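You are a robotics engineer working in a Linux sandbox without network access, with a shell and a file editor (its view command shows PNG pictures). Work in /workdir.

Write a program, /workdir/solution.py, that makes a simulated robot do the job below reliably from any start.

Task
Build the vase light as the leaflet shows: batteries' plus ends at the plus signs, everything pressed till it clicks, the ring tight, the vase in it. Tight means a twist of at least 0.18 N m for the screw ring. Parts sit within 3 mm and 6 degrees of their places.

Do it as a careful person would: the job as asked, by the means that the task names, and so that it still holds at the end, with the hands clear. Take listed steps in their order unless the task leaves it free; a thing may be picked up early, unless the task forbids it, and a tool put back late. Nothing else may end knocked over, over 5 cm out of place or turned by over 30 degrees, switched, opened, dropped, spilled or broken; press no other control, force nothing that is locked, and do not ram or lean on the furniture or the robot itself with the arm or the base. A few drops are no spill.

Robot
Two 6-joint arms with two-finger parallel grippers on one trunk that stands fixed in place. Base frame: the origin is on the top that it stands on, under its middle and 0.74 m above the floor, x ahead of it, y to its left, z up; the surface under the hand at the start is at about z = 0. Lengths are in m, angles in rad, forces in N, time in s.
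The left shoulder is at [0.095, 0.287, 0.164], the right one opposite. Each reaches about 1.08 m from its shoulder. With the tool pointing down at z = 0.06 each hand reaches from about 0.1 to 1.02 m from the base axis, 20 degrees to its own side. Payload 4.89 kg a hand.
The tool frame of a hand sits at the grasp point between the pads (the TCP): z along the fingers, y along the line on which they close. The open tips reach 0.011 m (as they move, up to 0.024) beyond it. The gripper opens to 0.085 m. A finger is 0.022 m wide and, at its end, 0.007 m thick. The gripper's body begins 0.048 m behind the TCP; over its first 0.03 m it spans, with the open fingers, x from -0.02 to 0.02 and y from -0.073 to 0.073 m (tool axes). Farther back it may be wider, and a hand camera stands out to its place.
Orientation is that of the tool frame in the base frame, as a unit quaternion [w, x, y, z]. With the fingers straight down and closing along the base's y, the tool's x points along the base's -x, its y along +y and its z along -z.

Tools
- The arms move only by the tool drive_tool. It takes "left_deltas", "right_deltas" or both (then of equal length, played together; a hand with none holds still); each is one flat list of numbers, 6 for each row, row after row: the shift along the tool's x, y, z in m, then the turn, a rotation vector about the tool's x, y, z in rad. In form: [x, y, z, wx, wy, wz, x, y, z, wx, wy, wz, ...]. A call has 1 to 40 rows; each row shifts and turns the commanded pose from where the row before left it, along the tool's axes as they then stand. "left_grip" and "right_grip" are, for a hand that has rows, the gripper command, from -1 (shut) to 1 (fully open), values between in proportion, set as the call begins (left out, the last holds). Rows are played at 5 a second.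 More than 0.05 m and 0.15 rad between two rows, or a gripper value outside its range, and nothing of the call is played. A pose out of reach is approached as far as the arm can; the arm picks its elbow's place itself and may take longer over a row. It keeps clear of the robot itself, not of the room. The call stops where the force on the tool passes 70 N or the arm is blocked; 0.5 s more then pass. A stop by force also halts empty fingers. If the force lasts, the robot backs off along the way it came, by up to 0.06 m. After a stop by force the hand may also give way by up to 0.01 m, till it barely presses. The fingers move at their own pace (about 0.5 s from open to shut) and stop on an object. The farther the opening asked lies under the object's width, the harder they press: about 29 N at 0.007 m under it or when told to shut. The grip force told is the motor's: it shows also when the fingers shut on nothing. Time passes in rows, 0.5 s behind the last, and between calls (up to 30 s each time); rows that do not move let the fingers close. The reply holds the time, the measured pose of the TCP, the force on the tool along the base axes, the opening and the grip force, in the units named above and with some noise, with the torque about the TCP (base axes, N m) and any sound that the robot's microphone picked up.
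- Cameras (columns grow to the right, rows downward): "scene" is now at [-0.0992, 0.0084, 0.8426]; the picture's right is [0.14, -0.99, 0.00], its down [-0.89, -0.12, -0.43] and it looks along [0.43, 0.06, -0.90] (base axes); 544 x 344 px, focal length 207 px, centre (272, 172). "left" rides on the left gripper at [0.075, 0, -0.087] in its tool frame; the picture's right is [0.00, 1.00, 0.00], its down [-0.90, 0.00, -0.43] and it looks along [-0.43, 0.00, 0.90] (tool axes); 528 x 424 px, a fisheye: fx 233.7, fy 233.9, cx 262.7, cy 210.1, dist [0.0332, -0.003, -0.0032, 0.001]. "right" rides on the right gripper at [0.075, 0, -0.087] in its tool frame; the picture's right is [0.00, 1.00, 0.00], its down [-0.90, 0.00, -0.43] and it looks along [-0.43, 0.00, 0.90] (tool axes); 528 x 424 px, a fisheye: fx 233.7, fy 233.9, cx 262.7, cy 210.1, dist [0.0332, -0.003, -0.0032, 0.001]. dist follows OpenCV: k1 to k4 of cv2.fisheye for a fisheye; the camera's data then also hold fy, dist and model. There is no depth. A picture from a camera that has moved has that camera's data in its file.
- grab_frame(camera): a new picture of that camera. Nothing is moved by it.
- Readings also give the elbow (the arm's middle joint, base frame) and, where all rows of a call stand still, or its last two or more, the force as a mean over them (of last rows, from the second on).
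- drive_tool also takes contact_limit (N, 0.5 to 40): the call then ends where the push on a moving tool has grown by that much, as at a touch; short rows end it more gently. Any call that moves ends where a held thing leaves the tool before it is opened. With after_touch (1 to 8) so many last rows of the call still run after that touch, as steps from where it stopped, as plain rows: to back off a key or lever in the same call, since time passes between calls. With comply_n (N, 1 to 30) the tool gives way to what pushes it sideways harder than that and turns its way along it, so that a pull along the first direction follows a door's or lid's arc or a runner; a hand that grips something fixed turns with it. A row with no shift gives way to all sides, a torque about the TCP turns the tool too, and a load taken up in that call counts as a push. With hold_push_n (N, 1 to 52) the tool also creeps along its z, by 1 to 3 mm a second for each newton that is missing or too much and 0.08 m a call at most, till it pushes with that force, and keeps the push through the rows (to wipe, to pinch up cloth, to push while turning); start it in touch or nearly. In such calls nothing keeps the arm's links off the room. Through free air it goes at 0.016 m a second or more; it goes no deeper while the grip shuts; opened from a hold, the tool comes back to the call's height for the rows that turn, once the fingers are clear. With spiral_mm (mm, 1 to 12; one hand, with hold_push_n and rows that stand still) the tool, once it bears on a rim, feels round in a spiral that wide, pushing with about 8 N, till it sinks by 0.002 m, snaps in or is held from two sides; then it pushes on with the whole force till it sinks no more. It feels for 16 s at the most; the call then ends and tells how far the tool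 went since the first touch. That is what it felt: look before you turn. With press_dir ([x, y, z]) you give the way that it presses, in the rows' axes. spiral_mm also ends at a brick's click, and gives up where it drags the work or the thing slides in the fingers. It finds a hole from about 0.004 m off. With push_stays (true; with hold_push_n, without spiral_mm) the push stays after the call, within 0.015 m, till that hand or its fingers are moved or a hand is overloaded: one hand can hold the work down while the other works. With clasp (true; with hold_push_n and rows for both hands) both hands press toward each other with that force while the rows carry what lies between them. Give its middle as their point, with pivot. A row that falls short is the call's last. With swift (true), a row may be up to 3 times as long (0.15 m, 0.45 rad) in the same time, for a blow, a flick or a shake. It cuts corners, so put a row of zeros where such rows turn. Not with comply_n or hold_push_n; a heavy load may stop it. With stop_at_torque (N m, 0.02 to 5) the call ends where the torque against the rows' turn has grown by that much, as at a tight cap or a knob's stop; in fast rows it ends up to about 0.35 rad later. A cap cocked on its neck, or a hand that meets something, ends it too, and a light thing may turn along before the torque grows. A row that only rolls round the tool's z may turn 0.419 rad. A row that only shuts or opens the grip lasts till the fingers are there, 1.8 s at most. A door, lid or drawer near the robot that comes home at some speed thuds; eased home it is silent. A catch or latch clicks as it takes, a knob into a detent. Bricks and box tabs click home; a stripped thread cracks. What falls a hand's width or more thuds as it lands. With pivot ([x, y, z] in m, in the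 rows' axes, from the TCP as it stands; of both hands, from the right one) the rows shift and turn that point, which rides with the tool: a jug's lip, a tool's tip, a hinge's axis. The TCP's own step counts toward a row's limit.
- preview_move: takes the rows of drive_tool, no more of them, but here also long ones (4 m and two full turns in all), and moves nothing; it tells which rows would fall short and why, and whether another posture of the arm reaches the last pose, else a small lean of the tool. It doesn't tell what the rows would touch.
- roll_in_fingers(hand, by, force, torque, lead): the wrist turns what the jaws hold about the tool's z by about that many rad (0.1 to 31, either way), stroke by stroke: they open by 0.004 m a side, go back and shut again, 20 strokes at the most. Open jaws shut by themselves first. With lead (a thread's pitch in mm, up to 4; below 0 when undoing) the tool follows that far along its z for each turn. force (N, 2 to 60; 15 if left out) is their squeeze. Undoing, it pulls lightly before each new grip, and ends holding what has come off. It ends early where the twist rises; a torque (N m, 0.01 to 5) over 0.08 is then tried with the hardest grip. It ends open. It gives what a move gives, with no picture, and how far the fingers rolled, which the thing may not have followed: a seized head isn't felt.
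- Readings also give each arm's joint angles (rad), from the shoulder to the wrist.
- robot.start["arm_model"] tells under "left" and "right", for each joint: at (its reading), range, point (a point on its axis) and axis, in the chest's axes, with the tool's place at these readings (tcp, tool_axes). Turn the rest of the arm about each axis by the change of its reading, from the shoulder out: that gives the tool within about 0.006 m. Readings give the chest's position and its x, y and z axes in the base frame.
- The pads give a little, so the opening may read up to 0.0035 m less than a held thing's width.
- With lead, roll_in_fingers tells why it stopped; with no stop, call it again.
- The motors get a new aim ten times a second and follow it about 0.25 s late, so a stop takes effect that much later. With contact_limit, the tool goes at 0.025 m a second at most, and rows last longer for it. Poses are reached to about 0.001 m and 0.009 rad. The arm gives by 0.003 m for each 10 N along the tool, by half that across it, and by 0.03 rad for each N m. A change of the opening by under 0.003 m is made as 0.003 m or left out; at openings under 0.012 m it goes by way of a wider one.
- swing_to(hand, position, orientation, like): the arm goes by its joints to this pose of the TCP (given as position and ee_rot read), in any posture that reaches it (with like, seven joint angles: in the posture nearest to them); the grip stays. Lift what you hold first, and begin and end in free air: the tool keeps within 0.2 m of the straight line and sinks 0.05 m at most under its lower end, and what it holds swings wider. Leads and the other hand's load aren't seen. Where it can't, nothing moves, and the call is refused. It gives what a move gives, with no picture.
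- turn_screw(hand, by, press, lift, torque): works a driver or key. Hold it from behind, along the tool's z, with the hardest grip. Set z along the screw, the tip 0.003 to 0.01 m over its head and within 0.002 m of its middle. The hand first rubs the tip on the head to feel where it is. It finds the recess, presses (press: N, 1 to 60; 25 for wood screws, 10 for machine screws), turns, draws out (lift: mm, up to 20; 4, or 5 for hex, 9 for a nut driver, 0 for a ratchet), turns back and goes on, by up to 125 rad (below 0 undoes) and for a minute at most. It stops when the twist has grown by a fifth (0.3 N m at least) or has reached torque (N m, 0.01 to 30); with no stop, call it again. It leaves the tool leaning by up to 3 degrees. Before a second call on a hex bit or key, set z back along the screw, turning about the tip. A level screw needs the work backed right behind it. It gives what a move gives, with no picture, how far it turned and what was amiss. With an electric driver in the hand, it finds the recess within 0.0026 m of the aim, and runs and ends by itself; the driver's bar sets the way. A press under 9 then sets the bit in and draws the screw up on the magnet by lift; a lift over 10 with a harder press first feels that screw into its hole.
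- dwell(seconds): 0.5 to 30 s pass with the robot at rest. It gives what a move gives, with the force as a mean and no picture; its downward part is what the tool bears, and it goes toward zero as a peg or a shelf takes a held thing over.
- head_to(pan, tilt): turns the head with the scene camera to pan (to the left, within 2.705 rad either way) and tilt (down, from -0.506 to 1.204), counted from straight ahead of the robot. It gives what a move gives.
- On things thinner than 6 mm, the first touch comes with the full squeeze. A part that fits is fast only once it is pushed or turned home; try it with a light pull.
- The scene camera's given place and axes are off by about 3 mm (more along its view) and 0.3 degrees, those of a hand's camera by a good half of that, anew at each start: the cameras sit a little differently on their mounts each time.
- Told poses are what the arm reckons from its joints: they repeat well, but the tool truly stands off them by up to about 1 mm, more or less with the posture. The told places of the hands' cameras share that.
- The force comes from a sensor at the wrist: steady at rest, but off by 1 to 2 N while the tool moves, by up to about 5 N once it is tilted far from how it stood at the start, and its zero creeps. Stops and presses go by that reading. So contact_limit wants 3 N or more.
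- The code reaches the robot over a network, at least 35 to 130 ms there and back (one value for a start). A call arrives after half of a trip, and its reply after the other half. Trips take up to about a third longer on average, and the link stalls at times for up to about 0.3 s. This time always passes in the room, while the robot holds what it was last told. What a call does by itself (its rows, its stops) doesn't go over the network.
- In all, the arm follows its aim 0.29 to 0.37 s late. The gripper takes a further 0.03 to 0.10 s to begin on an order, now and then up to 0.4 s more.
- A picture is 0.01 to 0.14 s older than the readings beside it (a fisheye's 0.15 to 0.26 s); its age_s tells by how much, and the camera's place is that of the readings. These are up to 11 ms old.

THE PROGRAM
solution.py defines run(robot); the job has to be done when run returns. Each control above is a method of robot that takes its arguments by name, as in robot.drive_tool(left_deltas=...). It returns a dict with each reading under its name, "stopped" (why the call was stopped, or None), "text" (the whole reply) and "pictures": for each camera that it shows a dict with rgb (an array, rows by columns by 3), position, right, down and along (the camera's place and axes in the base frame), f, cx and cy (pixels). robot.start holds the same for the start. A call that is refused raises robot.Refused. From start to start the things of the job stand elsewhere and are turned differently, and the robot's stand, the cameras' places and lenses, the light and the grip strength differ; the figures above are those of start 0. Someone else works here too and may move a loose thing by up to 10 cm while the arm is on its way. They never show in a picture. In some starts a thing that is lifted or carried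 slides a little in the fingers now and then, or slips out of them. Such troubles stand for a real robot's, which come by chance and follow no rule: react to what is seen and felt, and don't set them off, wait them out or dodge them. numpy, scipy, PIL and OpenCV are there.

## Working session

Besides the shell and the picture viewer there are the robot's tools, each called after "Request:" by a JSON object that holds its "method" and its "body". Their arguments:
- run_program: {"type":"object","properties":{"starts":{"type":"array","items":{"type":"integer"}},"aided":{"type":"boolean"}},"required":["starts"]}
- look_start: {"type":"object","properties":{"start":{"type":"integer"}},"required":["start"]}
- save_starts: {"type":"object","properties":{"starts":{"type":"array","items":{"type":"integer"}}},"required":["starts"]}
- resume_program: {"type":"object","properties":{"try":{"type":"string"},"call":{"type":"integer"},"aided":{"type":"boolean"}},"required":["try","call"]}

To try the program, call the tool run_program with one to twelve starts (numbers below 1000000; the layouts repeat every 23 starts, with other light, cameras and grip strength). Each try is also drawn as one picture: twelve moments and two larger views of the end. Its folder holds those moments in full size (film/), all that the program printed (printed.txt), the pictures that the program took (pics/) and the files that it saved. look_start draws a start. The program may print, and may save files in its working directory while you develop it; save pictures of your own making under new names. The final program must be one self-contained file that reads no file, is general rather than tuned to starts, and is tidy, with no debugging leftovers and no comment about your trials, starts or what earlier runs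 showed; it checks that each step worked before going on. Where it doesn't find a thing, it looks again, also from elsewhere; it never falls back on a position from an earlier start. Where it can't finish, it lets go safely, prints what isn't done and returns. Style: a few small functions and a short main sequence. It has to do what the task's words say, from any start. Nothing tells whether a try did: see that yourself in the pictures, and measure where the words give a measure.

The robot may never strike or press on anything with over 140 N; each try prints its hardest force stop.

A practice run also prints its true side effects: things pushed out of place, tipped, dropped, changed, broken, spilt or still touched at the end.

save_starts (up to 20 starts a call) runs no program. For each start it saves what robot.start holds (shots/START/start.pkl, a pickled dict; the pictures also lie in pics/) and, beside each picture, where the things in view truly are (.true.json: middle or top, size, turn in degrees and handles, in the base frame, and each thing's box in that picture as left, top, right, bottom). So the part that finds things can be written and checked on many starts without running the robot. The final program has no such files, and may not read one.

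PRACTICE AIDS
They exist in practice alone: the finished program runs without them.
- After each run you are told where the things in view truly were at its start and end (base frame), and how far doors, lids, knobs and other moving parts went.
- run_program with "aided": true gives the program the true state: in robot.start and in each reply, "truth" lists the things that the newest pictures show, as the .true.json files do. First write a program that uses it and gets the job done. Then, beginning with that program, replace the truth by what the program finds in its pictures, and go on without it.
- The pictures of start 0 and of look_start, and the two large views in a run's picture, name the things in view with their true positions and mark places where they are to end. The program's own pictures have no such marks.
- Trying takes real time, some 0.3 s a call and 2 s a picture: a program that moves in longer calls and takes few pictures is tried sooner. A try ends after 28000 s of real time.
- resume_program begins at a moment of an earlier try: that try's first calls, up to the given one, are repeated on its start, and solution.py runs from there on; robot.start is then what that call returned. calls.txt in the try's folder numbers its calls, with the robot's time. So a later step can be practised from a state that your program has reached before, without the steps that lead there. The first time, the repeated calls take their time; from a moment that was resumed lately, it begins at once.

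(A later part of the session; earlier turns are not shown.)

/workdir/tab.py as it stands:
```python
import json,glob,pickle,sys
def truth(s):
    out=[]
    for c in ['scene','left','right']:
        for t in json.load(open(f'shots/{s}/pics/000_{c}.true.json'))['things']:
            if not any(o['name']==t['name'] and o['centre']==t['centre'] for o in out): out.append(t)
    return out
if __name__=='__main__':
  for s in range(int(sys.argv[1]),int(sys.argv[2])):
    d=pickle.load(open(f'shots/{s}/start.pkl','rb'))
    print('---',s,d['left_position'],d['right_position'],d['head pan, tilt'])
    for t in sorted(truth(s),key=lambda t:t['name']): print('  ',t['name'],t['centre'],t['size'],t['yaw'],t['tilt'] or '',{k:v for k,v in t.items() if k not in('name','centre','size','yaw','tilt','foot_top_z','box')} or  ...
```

View /workdir/pics/sheet0.png

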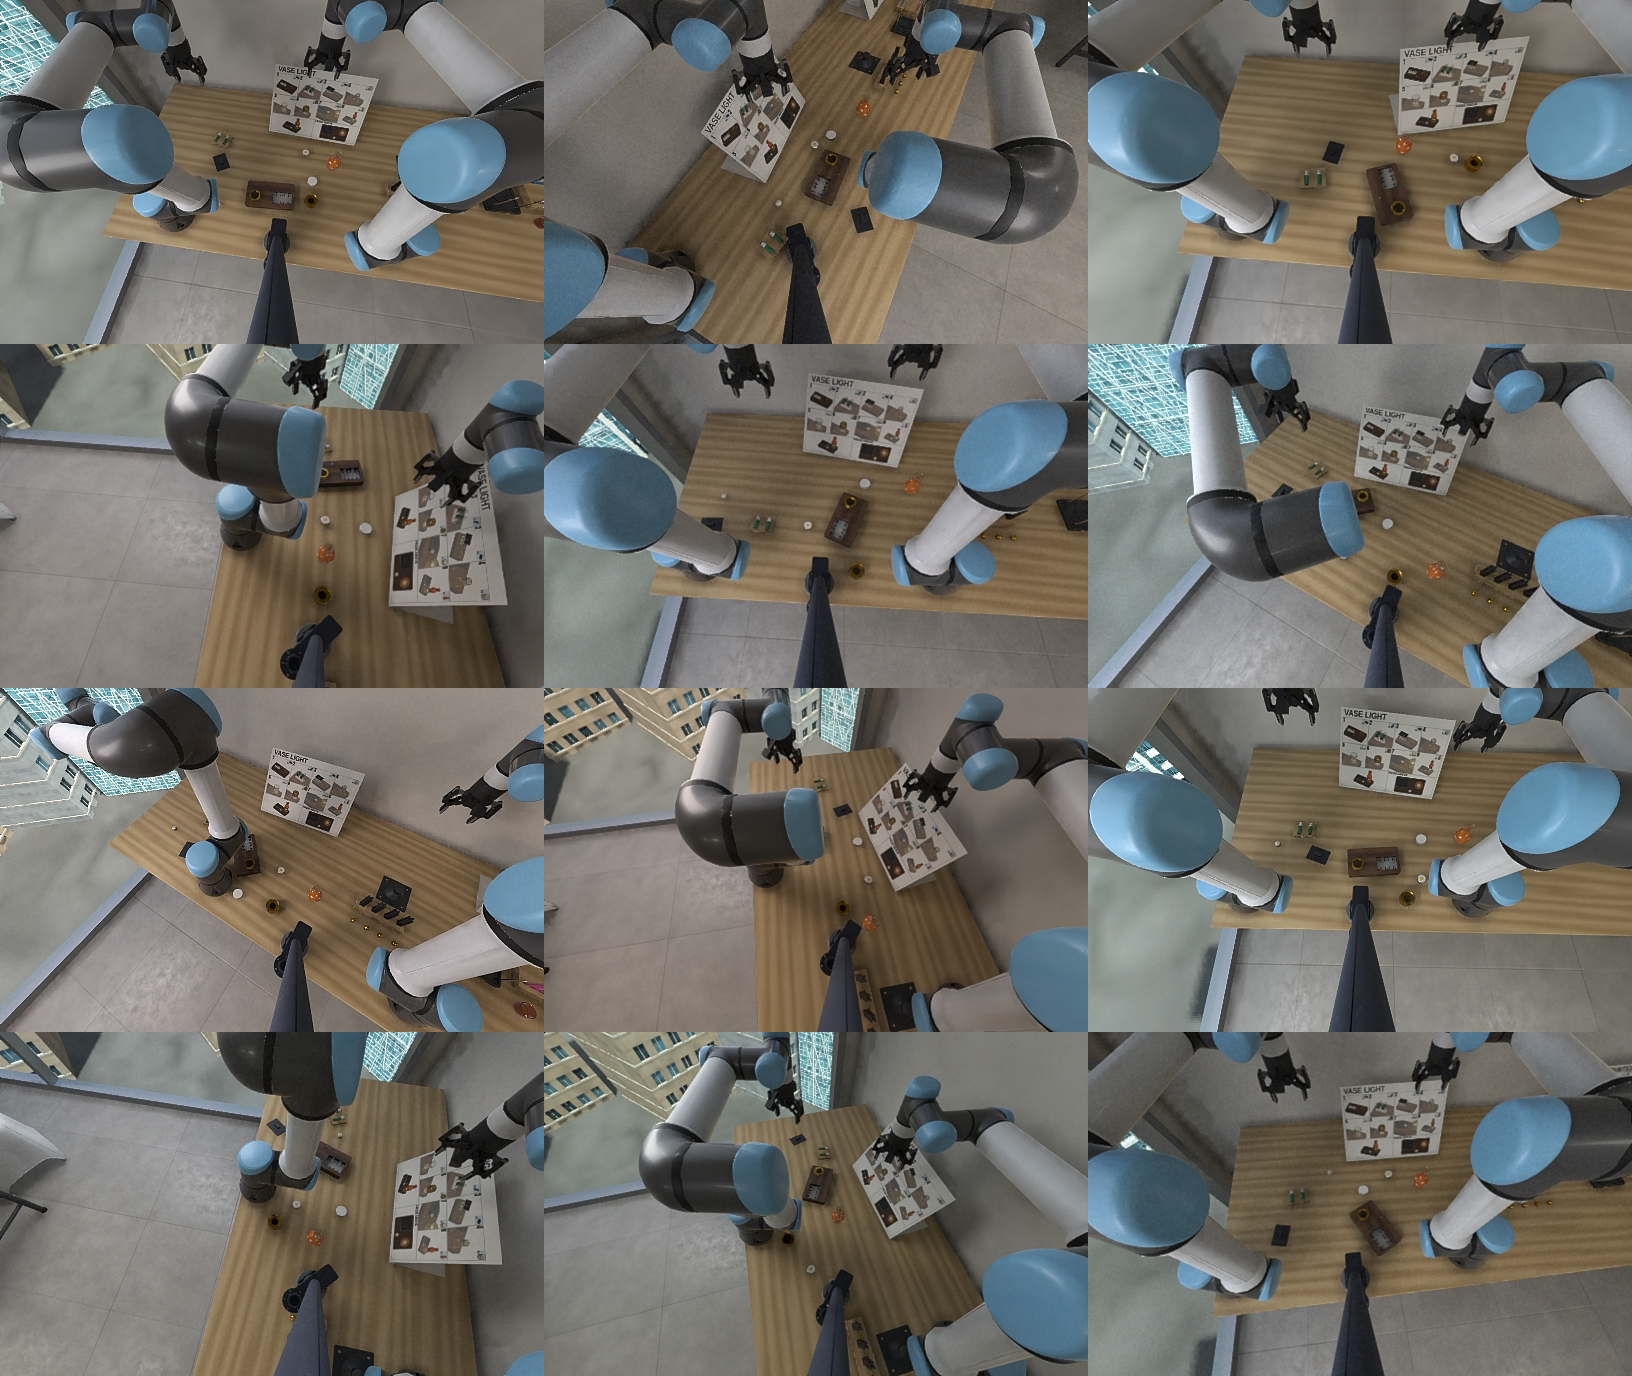

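View /workdir/pics/sheet1.png

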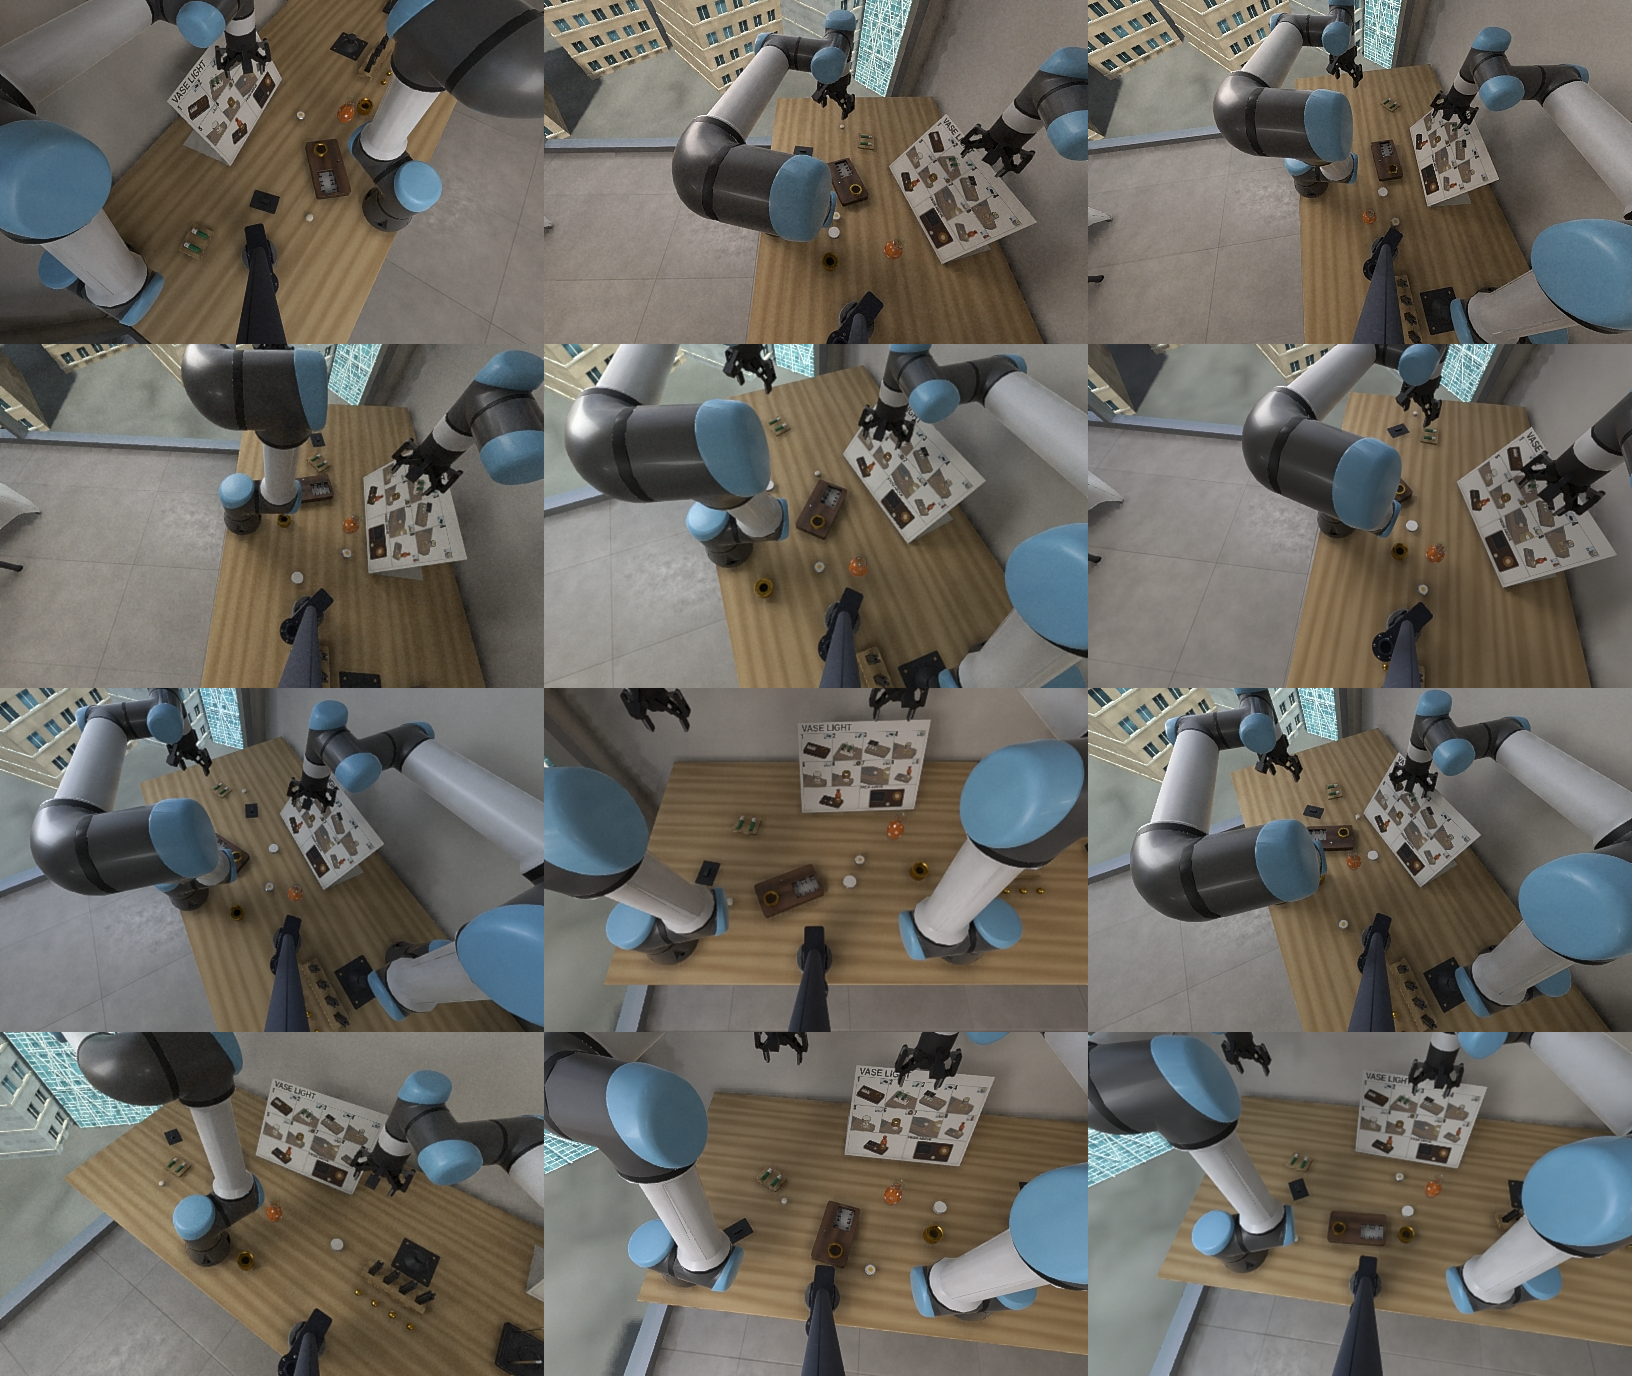

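```bash
cd /workdir; python3 - <<'E'
from tab import *
for s in list(range(12,27)):
    T=truth(s)
    print(s,'; '.join(f"{t['name'].split()[-1]} {t['centre'][0]},{t['centre'][1]}"+(f" y{t['yaw']:.0f}" if t['name'] in('walnut plinth','leaflet','cell holder') else '') for t in sorted(T,key=lambda t:t['name']) if t['name'] not in ('corner post','dome nut')))
names={}
for s in range(40):
    for t in truth(s): names.setdefault((t['name'],tuple(t['size'])),set()).add(s)
for k,v in names.items(): print(k,len(v), sorted(v) if len(v)<20 else '')
E
```

```text
12 battery 0.069,0.192; battery 0.104,0.165; cover 0.163,-0.047; cap 0.287,-0.483; knob 0.082,-0.173; puck 0.452,-0.241; leaflet 0.538,-0.012 y-38; vase 0.411,-0.393; ring 0.441,-0.484; plinth 0.23,-0.274 y-4
13 battery 0.61,0.427; battery 0.573,0.402; cover 0.347,0.581; holder 0.593,0.415 y-145; cap 0.16,0.228; knob 0.585,0.555; puck 0.21,0.262; leaflet 0.522,0.027 y-121; vase 0.242,0.04; ring 0.073,0.169; plinth 0.356,0.337 y-117
14 battery 0.668,0.399; battery 0.66,0.356; cover 0.257,0.394; holder 0.664,0.379 y-100; cap 0.203,0.133; knob 0.529,0.596; puck 0.122,0.02; leaflet 0.483,0.002 y-140; vase 0.071,0.115; ring 0.186,0.31; plinth 0.347,0.207 y-135
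15 battery 0.493,0.432; battery 0.488,0.388; cover 0.584,0.51; holder 0.491,0.411 y-96; cap 0.056,0.103; knob 0.437,0.691; puck 0.252,0.046; leaflet 0.482,0.012 y-139; vase 0.338,0.107; ring 0.171,0.299; plinth 0.342,0.338 y148
16 battery 0.597,0.551; battery 0.576,0.513; cover 0.503,0.624; holder 0.587,0.533 y-119; cap 0.311,0.421; knob 0.436,0.281; puck 0.114,0.124; leaflet 0.516,0.007 y-127; vase 0.158,0.015; ring -0.015,0.247; plinth 0.306,0.203 y-179
17 battery 0.633,0.516; battery 0.599,0.488; cover 0.528,0.612; holder 0.617,0.503 y-141; cap 0.254,0.23; knob 0.657,0.64; puck 0.126,0.043; leaflet 0.521,0.032 y-117; vase 0.231,0.101; ring 0.152,0.184; plinth 0.3,0.429 y-95
18 battery 0.606,0.542; battery 0.589,0.501; cover 0.522,0.33; holder 0.598,0.523 y-113; cap 0.351,0.163; knob 0.624,0.407; puck 0.176,0.123; leaflet 0.455,-0.018 y-138; vase 0.173,0.017; ring 0.039,0.206; plinth 0.259,0.356 y-107
19 battery 0.467,0.266; battery 0.459,0.223; cover 0.273,0.355; holder 0.463,0.246 y-101; cap 0.239,-0.114; knob 0.173,0.267; puck 0.314,-0.152; leaflet 0.623,-0.159 y-88; vase 0.42,-0.279; ring 0.273,-0.344; plinth 0.208,0.08 y113
20 battery 0.595,0.42; battery 0.559,0.395; cover 0.433,0.446; holder 0.578,0.408 y-145; cap 0.311,0.117; knob 0.475,0.243; puck 0.012,0.124; leaflet 0.451,0.004 y-128; vase 0.244,0.174; ring 0.142,0.289; plinth 0.322,0.316 y-68
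21 battery 0.237,0.775; battery 0.239,0.731; cover 0.345,0.891; holder 0.238,0.754 y-87; cap 0.308,0.068; knob 0.142,0.739; puck 0.248,0.411; roof 0.41,-0.17; vase 0.273,0.3; holder 0.285,-0.14; ring 0.085,0.281; plinth 0.343,0.579 y46
22 battery 0.394,0.236; battery 0.373,0.198; cover 0.176,0.292; holder 0.384,0.218 y-119; cap 0.334,-0.366; knob 0.3,0.157; puck 0.096,-0.136; leaflet 0.611,-0.244 y-91; vase 0.346,-0.201; ring 0.231,-0.333; plinth 0.201,-0.025 y169
23 battery 0.446,0.343; battery 0.436,0.301; cover 0.319,0.299; holder 0.441,0.323 y-104; cap 0.28,-0.123; puck 0.416,-0.083; leaflet 0.608,-0.11 y-94; vase 0.368,-0.207; ring 0.186,-0.12; plinth 0.187,0.051 y93
24 battery 0.047,0.104; battery 0.073,0.069; cover 0.044,-0.232; cap 0.407,-0.24; knob 0.189,0.034; puck 0.379,-0.161; leaflet 0.505,0.012 y-37; vase 0.47,-0.402; holder 0.654,-0.605; ring 0.277,-0.471; plinth 0.231,-0.169 y-40
25 battery 0.214,0.216; battery 0.22,0.172; cover 0.326,0.136; cap 0.162,-0.364; puck 0.33,-0.3; leaflet 0.559,-0.285 y-78; vase 0.355,-0.116; ring 0.314,-0.369; plinth 0.179,-0.071 y-161
26 battery 0.581,0.548; battery 0.562,0.508; cover 0.32,0.469; holder 0.572,0.529 y-116; cap 0.405,0.142; knob 0.404,0.559; puck 0.313,0.256; leaflet 0.484,-0.04 y-146; vase 0.213,0.16; ring 0.116,0.076; plinth 0.5,0.378 y144
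('walnut plinth', (0.2, 0.11, 0.042)) 40 
('diffuser cap', (0.041, 0.041, 0.015)) 39 
('orange bud vase', (0.056, 0.056, 0.115)) 40 
('battery', (0.014, 0.05, 0.014)) 40 
('battery cover', (0.086, 0.061, 0.019)) 39 
('lamp puck', (0.032, 0.032, 0.023)) 39 
('screw ring', (0.056, 0.056, 0.032)) 40 
('dimmer knob', (0.022, 0.022, 0.017)) 37 
('leaflet', (0.42, 0.193, 0.265)) 37 
('cell holder', (0.09, 0.072, 0.011)) 33 
('corner post', (0.018, 0.018, 0.092)) 10 [1, 6, 8, 12, 21, 24, 28, 29, 31, 35]
('dome nut', (0.019, 0.019, 0.018)) 5 [1, 12, 21, 24, 35]
('post holder', (0.196, 0.06, 0.024)) 3 [1, 21, 24]
('lantern roof', (0.124, 0.124, 0.055)) 4 [6, 8, 21, 29]
```

```bash
mkdir -p /workdir/dev; cd /workdir; cat > dev/base0.py <<'E'
import numpy as np, cv2, pickle
from scipy.spatial.transform import Rotation as Rot
def quat2R(q): return Rot.from_quat([q[1],q[2],q[3],q[0]]).as_matrix()
def R2quat(R):
    q=Rot.from_matrix(R).as_quat(); return [float(q[3]),float(q[0]),float(q[1]),float(q[2])]
R0=np.diag([-1.,1.,-1.])
def down(yaw,pitch=0.):
    return Rot.from_euler('z',yaw).as_matrix()@Rot.from_euler('y',-pitch).as_matrix()@R0
CAM=np.array([0.075,0,-0.087]); ALONG=np.array([-0.4306,0,0.9026])
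class B:
    def __init__(s,robot):
        s.r=robot; s.last=robot.start; s.n=0
    def pose(s,h): return np.array(s.last[h+'_position']),quat2R(s.last[h+'_ee_rot'])
    def rows(s,h,p,R,step=0.045,turn=0.14):
        p0,Ra=s.pose(h); p=np.array(p,float)
        rv=Rot.from_matrix(Ra.T@R).as_rotvec()
        n=int(max(1,np.ceil(np.linalg.norm(p-p0)/step),np.ceil(np.linalg.norm(rv)/turn)))
        out=[];Rc=Ra
        for i in range(n):
            out+=list(Rc.T@(p-p0)/n)+list(rv/n); Rc=Rc@Rot.from_rotvec(rv/n).as_matrix()
        return [float(x) for x in out]
    def go(s,h,p,R=None,step=0.045,grip=None,hold=0,**kw):
        if R is None: R=s.pose(h)[1]
        a={h+'_deltas':s.rows(h,p,R,step)+[0.]*6*hold}
        if grip is not None: a[h+'_grip']=grip
        s.last=s.r.drive_tool(**a,**kw)
        print('go',h,np.round(p,4),'->',s.last[h+'_position'],s.last['stopped'],'F',s.last[h+'_contact_force'],'w',s.last[h+'_gripper_width'],'t',s.last['t'],list(s.last['pictures']))
        return s.last
    def snap(s,c,name):
        r=s.r.grab_frame(camera=c); pic=r['pictures'][c]
        pickle.dump(dict(pic=pic,truth=r.get('truth'),pose={k:v for k,v in s.last.items() if k not in('pictures',)}),open(name+'.pkl','wb'))
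        cv2.imwrite(name+'.png',pic['rgb'][:,:,::-1]); return pic
    def look(s,h,target,dist,yaw,pitch):
        R=down(yaw,pitch); cam=np.array(target)-dist*(R@ALONG); s.go(h,cam-R@CAM,R,hold=1)
E
cat dev/base0.py > solution.py; cat >> solution.py <<'E'
def run(robot):
    b=B(robot)
    print(robot.start['truth'])
    b.go('right',[0.40,-0.1,0.36],down(0))
    print(b.last['text'])
    for i,(y,z) in enumerate([(0.0,0.19),(-0.2,0.19),(-0.2,0.09),(0.0,0.09)]):
        x=0.52+0.6*z+(y+0.11)*0.07
        b.look('right',[x,y,z+0.02],0.17,0,0.45); b.snap('right',f'leaf{i}')
    b.go('right',[0.36,-0.05,0.3],down(0))
    for nm,t,d in [('plinth',[0.187,0.051,0.04],0.2),('plinthA',[0.187,0.10,0.04],0.15),('plinthB',[0.187,0.01,0.04],0.15),('cap',[0.28,-0.123,0.01],0.15),('ring',[0.186,-0.12,0.02],0.15),('puck',[0.416,-0.083,0.012],0.15)]:
        b.look('right',t,d+0.08,0,0); b.look('right',t,d,0,0); b.snap('right',nm)
        b.look('right',t,d+0.08,0,0)
    b.look('right',[0.368,-0.207,0.06],0.28,0,0.); b.snap('right','vase')
    for nm,t,d in [('bat',[0.441,0.323,0.01],0.15),('cover',[0.319,0.299,0.01],0.15)]:
        b.look('left',t,d+0.1,0,0); b.look('left',t,d,0,0); b.snap('left',nm)
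    print(b.last['text'])
    print(robot.grab_frame(camera='scene')['text'])
E
```

```text
(no output)
```

Request:
{"method": "run_program", "body": {"starts": [0], "aided": true}}

```text
start 0: the program ran to its end; ended at 47 s after 43 calls; force stops 0; side effects: none; picture: runs/004_start0/film.png
truly, at the start (base frame, m): walnut plinth middle [0.187, 0.051, 0.021], turned 93.0 degrees; diffuser cap middle [0.28, -0.123, 0.008], turned -128.0 degrees; orange bud vase middle [0.368, -0.207, 0.058], turned -107.0 degrees; battery middle [0.446, 0.343, 0.015], turned -104.0 degrees; battery middle [0.436, 0.301, 0.015], turned -104.0 degrees; battery cover middle [0.319, 0.299, 0.01], turned 30.0 degrees; lamp puck middle [0.416, -0.083, 0.012], turned 98.0 degrees; screw ring middle [0.186, -0.12, 0.016], turned -94.0 degrees; dimmer knob middle [0.123, 0.259, 0.009], turned -167.0 degrees; leaflet middle [0.608, -0.11, 0.133], turned -94.0 degrees; cell holder middle [0.441, 0.323, 0.006], turned -104.0 degrees
truly, at the end (base frame, m): walnut plinth middle [0.187, 0.051, 0.021], turned 93.0 degrees; diffuser cap middle [0.28, -0.123, 0.008], turned -128.0 degrees; orange bud vase middle [0.368, -0.207, 0.058], turned -107.0 degrees; battery middle [0.446, 0.343, 0.015], turned -104.0 degrees; battery middle [0.436, 0.301, 0.015], turned -104.0 degrees; battery cover middle [0.319, 0.299, 0.01], turned 30.0 degrees; lamp puck middle [0.416, -0.083, 0.012], turned 98.0 degrees; screw ring middle [0.186, -0.12, 0.016], turned -94.0 degrees; dimmer knob middle [0.123, 0.259, 0.009], turned -167.0 degrees; cell holder middle [0.441, 0.323, 0.006], turned -104.0 degrees; corner post middle [0.285, -0.465, 0.054], turned -90.0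 degrees; leaflet middle [0.608, -0.11, 0.133], turned -94.0 degrees; dome nut middle [0.208, -0.46, 0.009], turned -90.0 degrees; corner post middle [0.285, -0.515, 0.054], turned -90.0 degrees; dome nut middle [0.208, -0.515, 0.009], turned -90.0 degrees; post holder middle [0.285, -0.54, 0.012], turned -90.0 degrees
ght [0.1974 0.01   0.0884] -> [0.1974, 0.0099, 0.0886] None F [-0.4, -0.3, 0.7] w 0.085 t 23.1 []
go right [0.163  0.01   0.1606] -> [0.1629, 0.0099, 0.1601] None F [0.3, 0.7, -0.2] w 0.085 t 24.5 []
go right [ 0.256  -0.123   0.1306] -> [0.2565, -0.1229, 0.1309] None F [-0.3, 0.0, 0.3] w 0.085 t 26.2 []
go right [ 0.2904 -0.123   0.0584] -> [0.2906, -0.1227, 0.0582] None F [0.2, 0.1, 0.3] w 0.085 t 27.6 []
go right [ 0.256  -0.123   0.1306] -> [0.2556, -0.1225, 0.1308] None F [-0.8, 0.1, 1.0] w 0.085 t 29.0 []
go right [ 0.162  -0.12    0.1406] -> [0.1622, -0.1204, 0.1399] None F [0.7, -0.1, 0.4] w 0.085 t 30.5 []
go right [ 0.1964 -0.12    0.0684] -> [0.1959, -0.1197, 0.0691] None F [-0.5, 0.3, 0.5] w 0.085 t 31.9 []
go right [ 0.162  -0.12    0.1406] -> [0.1624, -0.1204, 0.14] None F [0.5, 0.9, 0.2] w 0.085 t 33.3 []
go right [ 0.392  -0.083   0.1326] -> [0.3924, -0.0819, 0.1317] None F [-0.7, -0.2, 0.2] w 0.085 t 35.4 []
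go right [ 0.4264 -0.083   0.0604] -> [0.4259, -0.083, 0.0605] None F [-0.1, 0.4, -0.2] w 0.085 t 36.8 []
go right [ 0.392  -0.083   0.1326] -> [0.3914, -0.0828, 0.1329] None F [-0.5, -0.2, 0.2] w 0.085 t 38.2 []
go right [ 0.3224 -0.207   0.2257] -> [0.3232, -0.2067, 0.2256] None F [-0.3, -0.3, 0.1] w 0.085 t 39.9 []
go left [0.4084 0.323  0.1486] -> [0.4084, 0.3231, 0.1491] None F [0.6, 0.4, 0.1] w 0.085 t 42.0 []
go left [0.4514 0.323  0.0584] -> [0.4514, 0.3231, 0.0581] None F [-0.5, -0.8, 0.8] w 0.085 t 43.5 []
go left [0.2864 0.299  0.1486] -> [0.2856, 0.2992, 0.1486] None F [0.3, -0.4, -0.1] w 0.085 t 45.5 []
go left [0.3294 0.299  0.0584] -> [0.3295, 0.2984, 0.0586] None F [-0.8, -0.1, 0.3] w 0.085 t 47.1 []
t: 47.1
left_position: [0.3295, 0.2984, 0.0586]
left_ee_rot: [-0.001, 0.0, 1.0, 0.0]
left_contact_force: [-0.8, -0.1, 0.3]
left_moment: [0.02, -0.11, -0.01]
left_gripper_width: 0.085
left_grasp_force: 0.1
left_joint angles: [-0.047, -0.284, 0.0, 2.62, 2.334, 1.571, -0.047]
left_elbow: [-0.0581, 0.4072, 0.572]
right_position: [0.3233, -0.2066, 0.2255]
right_ee_rot: [-0.003, 0.0, 1.0, 0.001]
right_contact_force: [-0.1, -0.4, 0.1]
right_moment: [0.09, -0.02, 0.01]
right_gripper_width: 0.085
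right_grasp_force: 0.1
right_joint angles: [0.271, -0.412, 0.0, 2.203, 1.784, 1.567, 0.271]
right_elbow: [-0.1058, -0.4591, 0.553]
left joints allow a turn about the tool's z of: [2.967, -2.967]
chest position: [0.0001, -0.0, 0.1641]
chest axes: [[1.0, -0.0001, 0.0], [0.0001, 1.0, 0.0], [0.0, 0.0, 1.0]]
head pan, tilt: [0.138, 1.126]
taken
```

```bash
cd /workdir; ls runs/004_start0 runs/004_start0/*/ | head -80; cat runs/004_start0/calls.txt | head -20
cat > dev/sheet.py <<'E'
import sys,cv2,numpy as np
def sheet(out,files,cols=2,scale=1.0,rot=False):
    ims=[cv2.imread(f) if isinstance(f,str) else f for f in files]
    ims=[cv2.resize(i[::-1,::-1] if rot else i,None,fx=scale,fy=scale,interpolation=cv2.INTER_CUBIC) for i in ims]
    h=max(i.shape[0] for i in ims); w=max(i.shape[1] for i in ims)
    W=np.zeros((h*((len(ims)+cols-1)//cols),w*cols,3),np.uint8)
    for k,i in enumerate(ims): W[h*(k//cols):h*(k//cols)+i.shape[0],w*(k%cols):w*(k%cols)+i.shape[1]]=i
    cv2.imwrite(out,W)
if __name__=='__main__':
    sheet(sys.argv[1],sys.argv[5:],int(sys.argv[2]),float(sys.argv[3]),sys.argv[4]=='r')
E
R=runs/004_start0; find $R -name 'leaf0.png'
```

```text
runs/004_start0:
bat.pkl
bat.png
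calls.txt
cap.pkl
cap.png
cover.pkl
cover.png
film
film.png
leaf0.pkl
leaf0.png
leaf1.pkl
leaf1.png
leaf2.pkl
leaf2.png
leaf3.pkl
leaf3.png
pics
plinth.pkl
plinth.png
plinthA.pkl
plinthA.png
plinthB.pkl
plinthB.png
printed.txt
puck.pkl
puck.png
ring.pkl
ring.png
solution.py
vase.pkl
vase.png

runs/004_start0/film/:
00_0s.png
01_6s.png
02_11s.png
03_18s.png
04_23s.png
05_29s.png
06_29s.png
07_35s.png
08_42s.png
09_47s.png
10_47s.png
11_47s.png

runs/004_start0/pics/:
000_left.json
000_left.png
000_right.json
000_right.png
000_scene.json
000_scene.png
003_right.json
003_right.png
006_right.json
006_right.png
008_right.json
008_right.png
010_right.json
010_right.png
015_right.json
015_right.png
020_right.json
020_right.png
025_right.json
025_right.png
029_right.json
029_right.png
034_right.json
034_right.png
039_right.json
039_right.png
042_right.json
042_right.png
046_left.json
046_left.png
050_left.json
1 1.6 s drive_tool
2 3.7 s drive_tool
3 3.8 s grab_frame
4 5.7 s drive_tool
5 5.8 s grab_frame
6 7.3 s drive_tool
7 7.4 s grab_frame
8 9.3 s drive_tool
9 9.4 s grab_frame
10 11.4 s drive_tool
11 13.5 s drive_tool
12 14.8 s drive_tool
13 14.9 s grab_frame
14 16.3 s drive_tool
15 17.6 s drive_tool
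16 18.9 s drive_tool
17 19.0 s grab_frame
18 20.4 s drive_tool
19 21.7 s drive_tool
20 23.1 s drive_tool
runs/004_start0/leaf0.png
```

```bash
cd /workdir; R=runs/004_start0; python3 dev/sheet.py pics/a.png 2 1.7 r $R/leaf0.png $R/leaf1.png $R/leaf3.png $R/leaf2.png; python3 dev/sheet.py pics/b.png 3 1.2 n $R/{plinth,plinthA,plinthB,cap,ring,puck,vase,bat,cover}.png
```

```text
(no output)
```

View /workdir/pics/a.png

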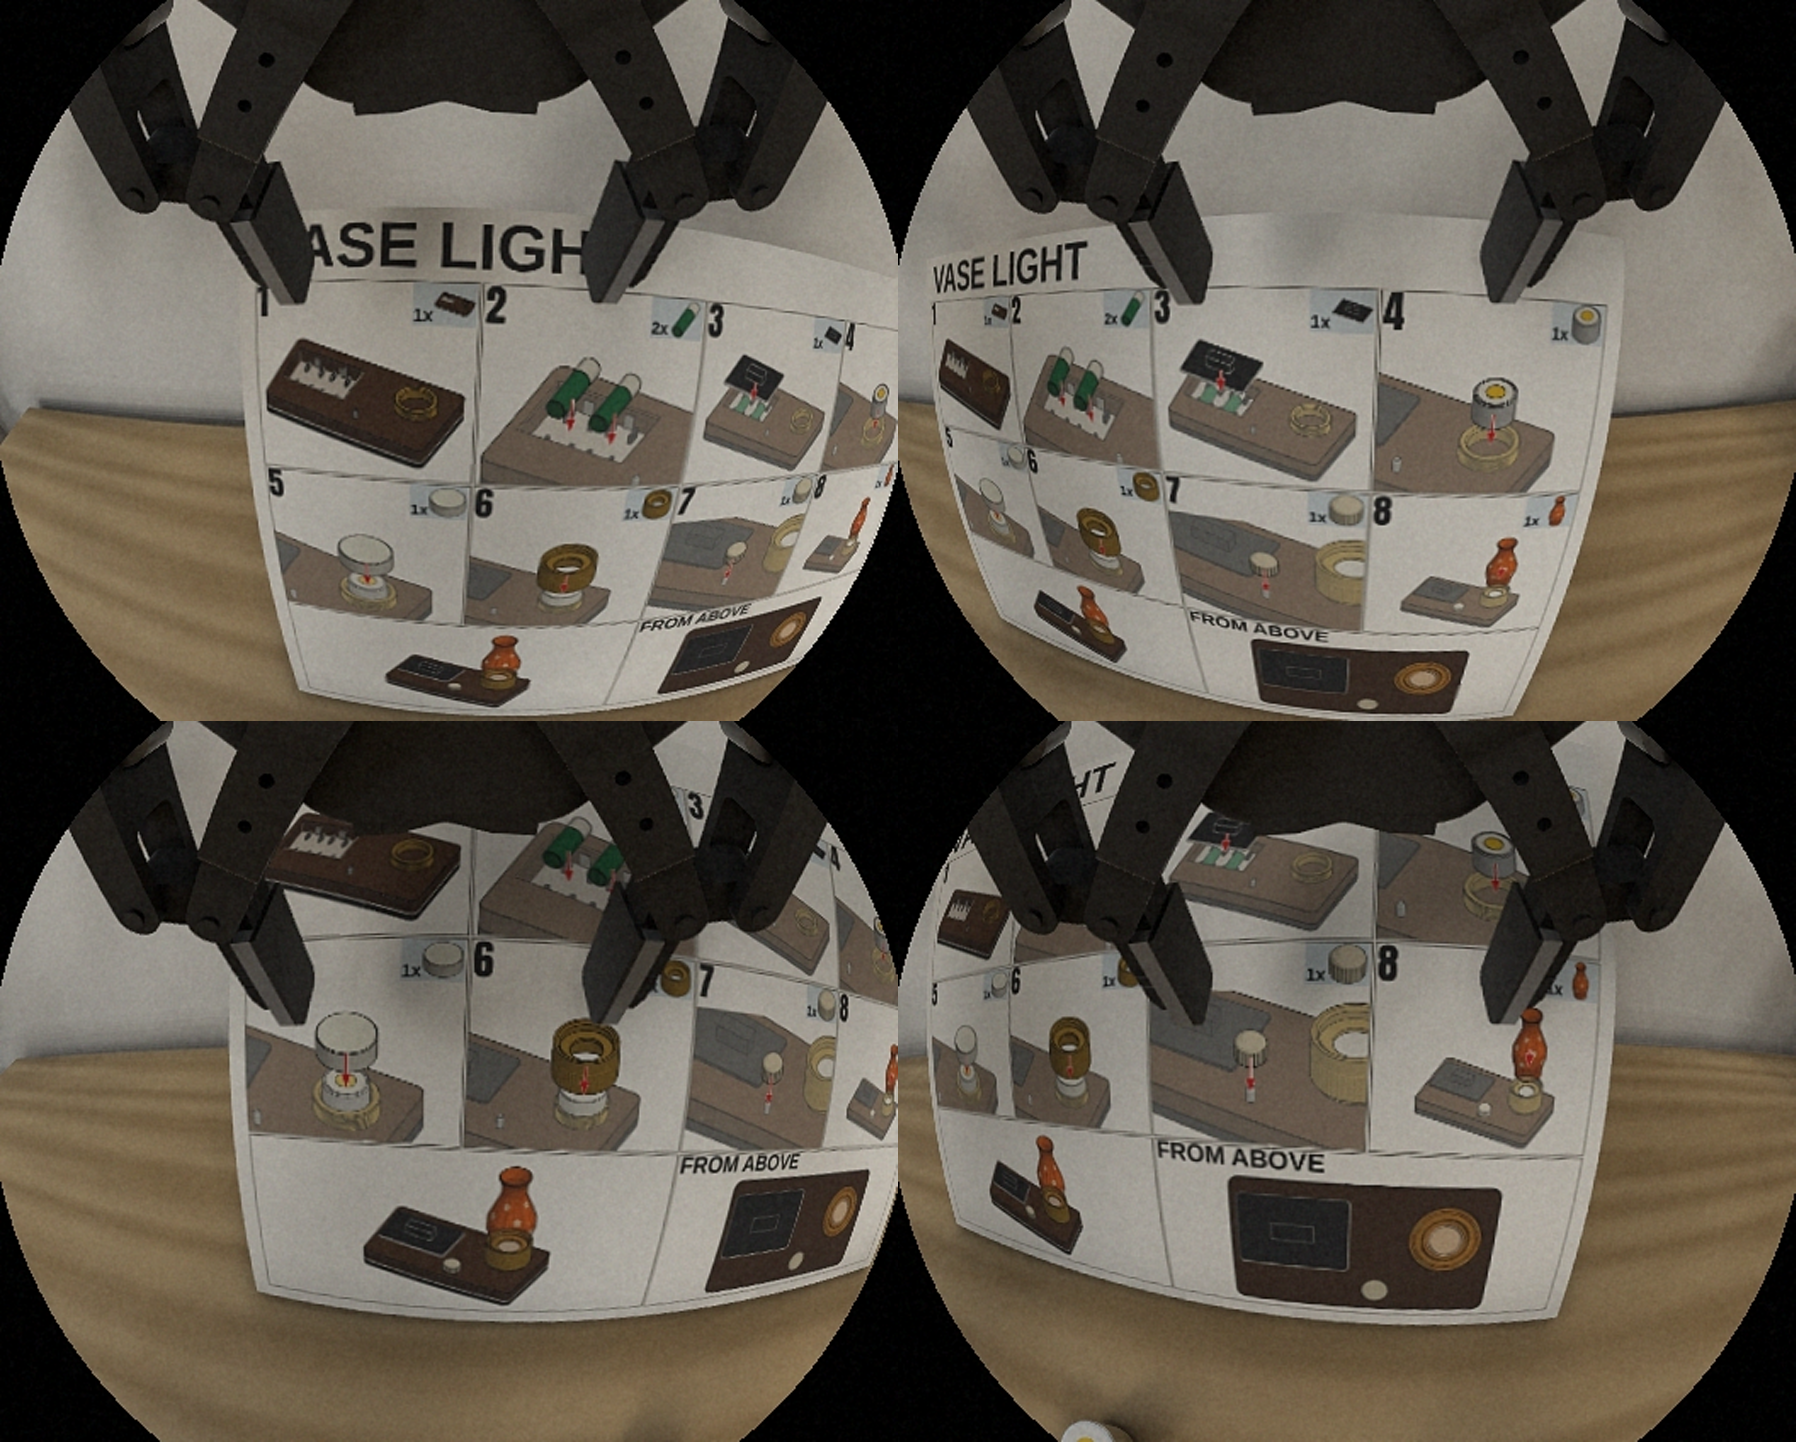

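View /workdir/pics/b.png

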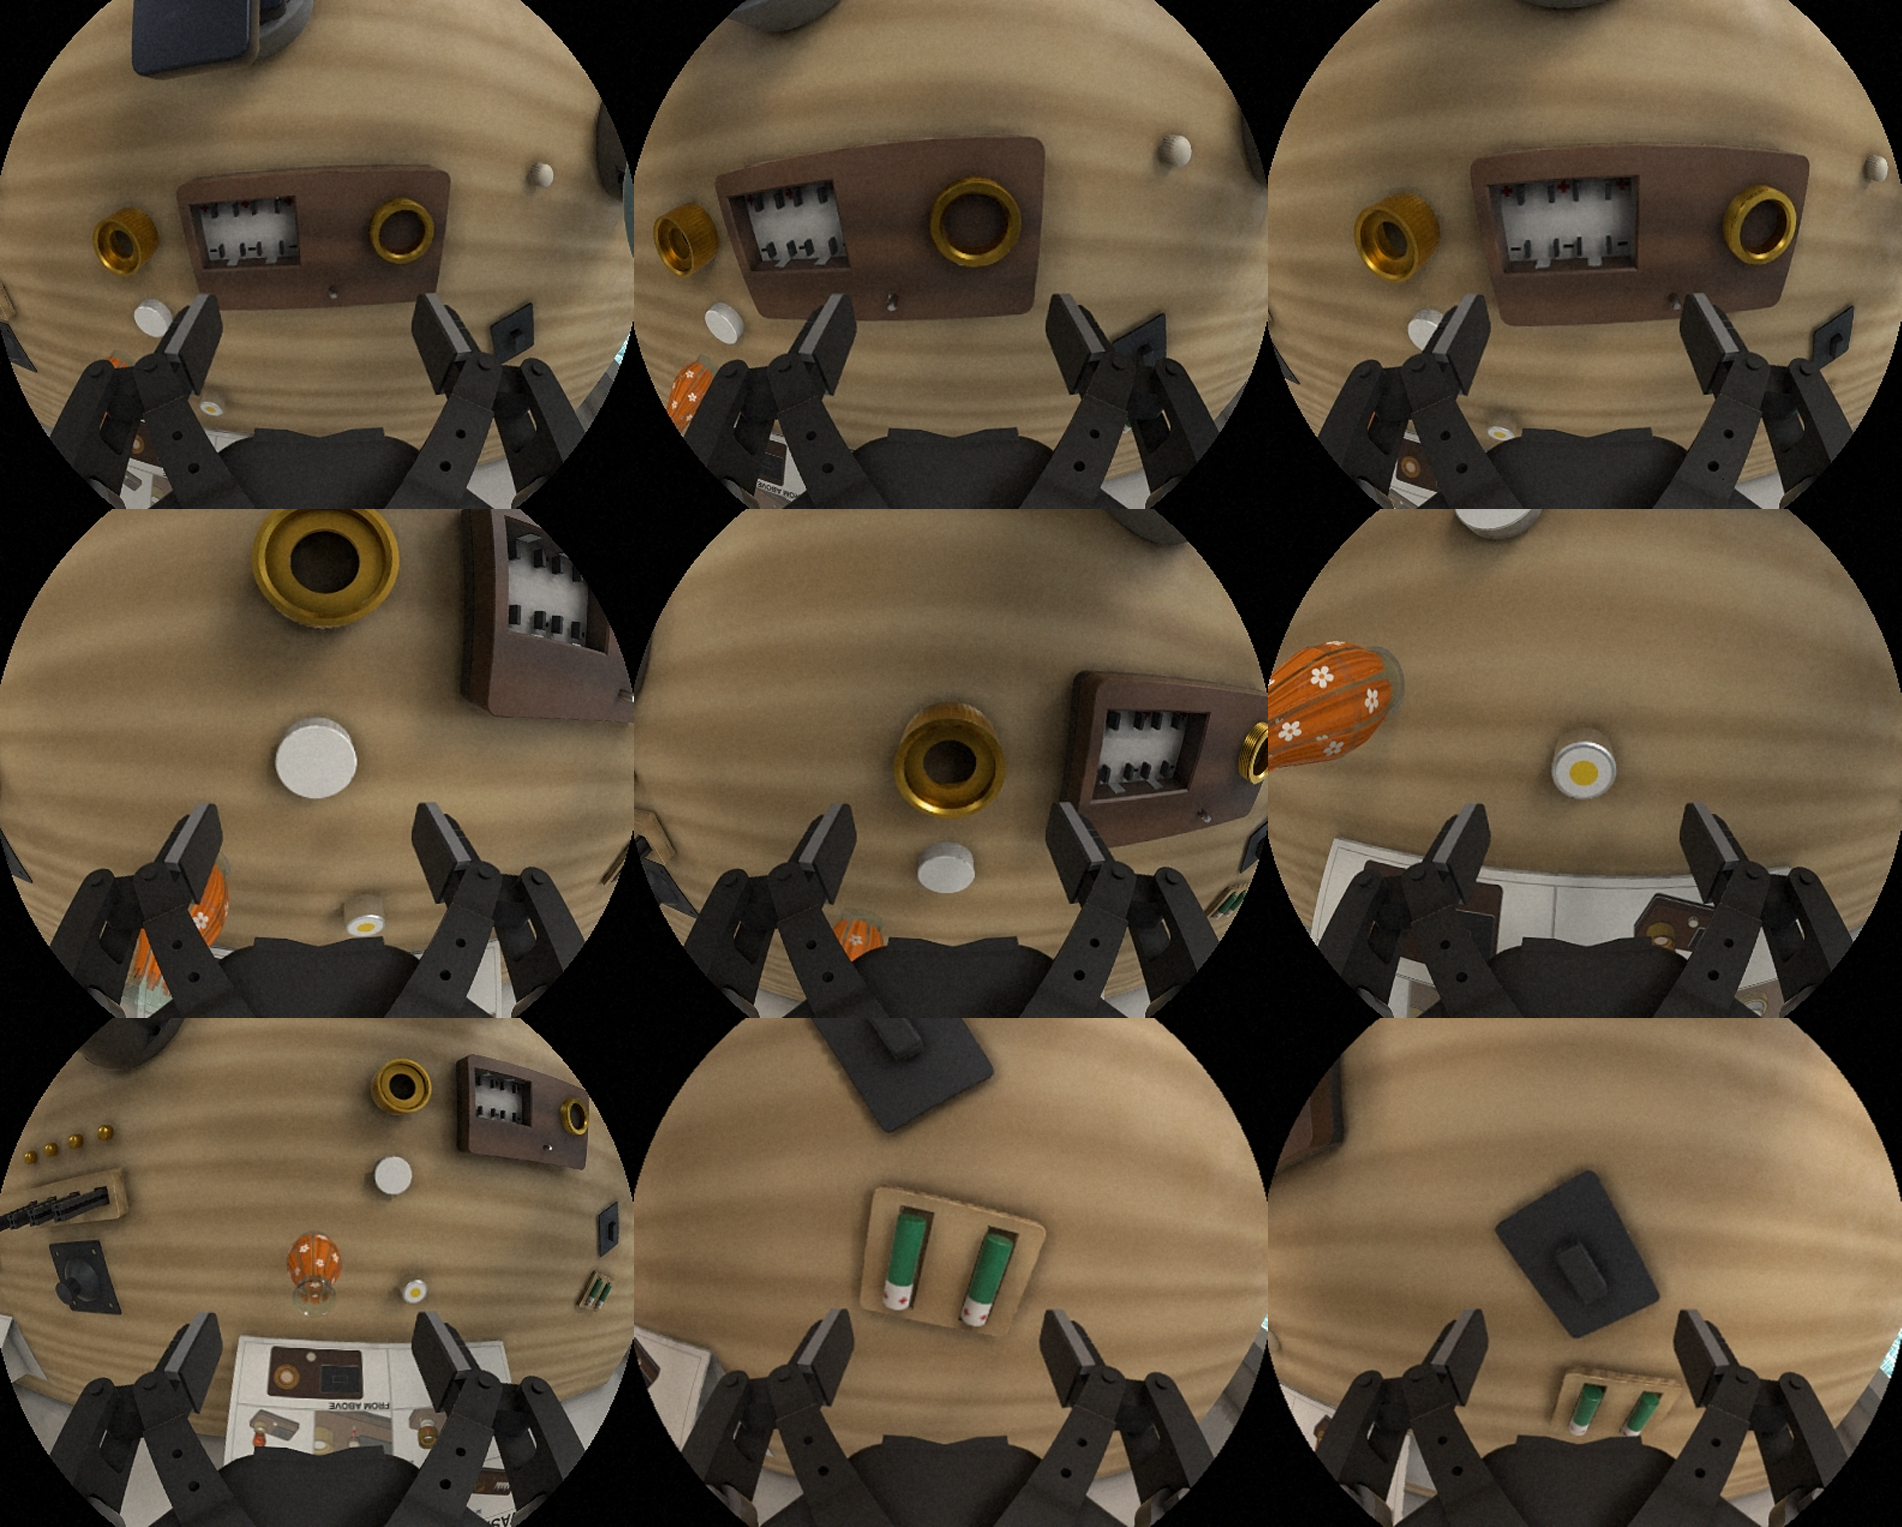

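```bash
cd /workdir; cat > dev/geo.py <<'E'
import numpy as np, cv2, pickle
def project(pic,P):
    P=np.asarray(P,float)-pic['position']
    x,y,z=P@pic['right'],P@pic['down'],P@pic['along']
    if 'dist' in pic:
        r=np.hypot(x,y)+1e-12; th=np.arctan2(r,z); k=pic['dist']; t2=th*th
        d=th*(1+t2*(k[0]+t2*(k[1]+t2*(k[2]+t2*k[3]))))/r
        return np.stack([pic['cx']+pic['f']*x*d,pic['cy']+pic['fy']*y*d],-1)
    return np.stack([pic['cx']+pic['f']*x/z,pic['cy']+pic['f']*y/z],-1)
def ortho(pic,c,yaw,z,w,h,res):
    u,v=np.meshgrid((np.arange(int(w/res))+.5)*res-w/2,h/2-(np.arange(int(h/res))+.5)*res)
    cs,sn=np.cos(yaw),np.sin(yaw)
    P=np.stack([c[0]+cs*u-sn*v,c[1]+sn*u+cs*v,np.full_like(u,z)],-1)
    q=project(pic,P).astype(np.float32)
    return cv2.remap(pic['rgb'],q[...,0],q[...,1],cv2.INTER_CUBIC)
def grid(im,w,h,res,step=0.01):
    im=im.copy()
    for i in range(-30,31):
        x=int(round((i*step+w/2)/res-.5)); y=int(round((h/2-i*step)/res-.5))
        for j in range(-30,31):
            yy=int(round((h/2-j*step)/res-.5))
            cv2.circle(im,(x,yy),1,(0,255,255) if i and j else (0,255,0),-1)
        cv2.putText(im,str(int(round(i*step*1000))),(x-10,12),0,0.4,(255,255,255)); cv2.putText(im,str(int(round(i*step*1000))),(0,y+4),0,0.4,(255,255,255))
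    return im
def gam(im,g=0.65): return (255*(im/255.)**g).astype(np.uint8)
def load(f): return pickle.load(open(f,'rb'))
E
python3 - <<'E'
import sys; sys.path.insert(0,'dev')
from geo import *; from sheet import sheet
R='runs/004_start0/'
ims=[]
for n,z in [('plinthA',0.032),('plinthB',0.032)]:
    p=load(R+n+'.pkl')['pic']
    ims.append(grid(gam(ortho(p,[0.187,0.051],np.radians(93),z,0.22,0.13,0.00016)),0.22,0.13,0.00016)[:,:,::-1])
sheet('pics/a.png',ims,1)
E
```

```text
(no output)
```

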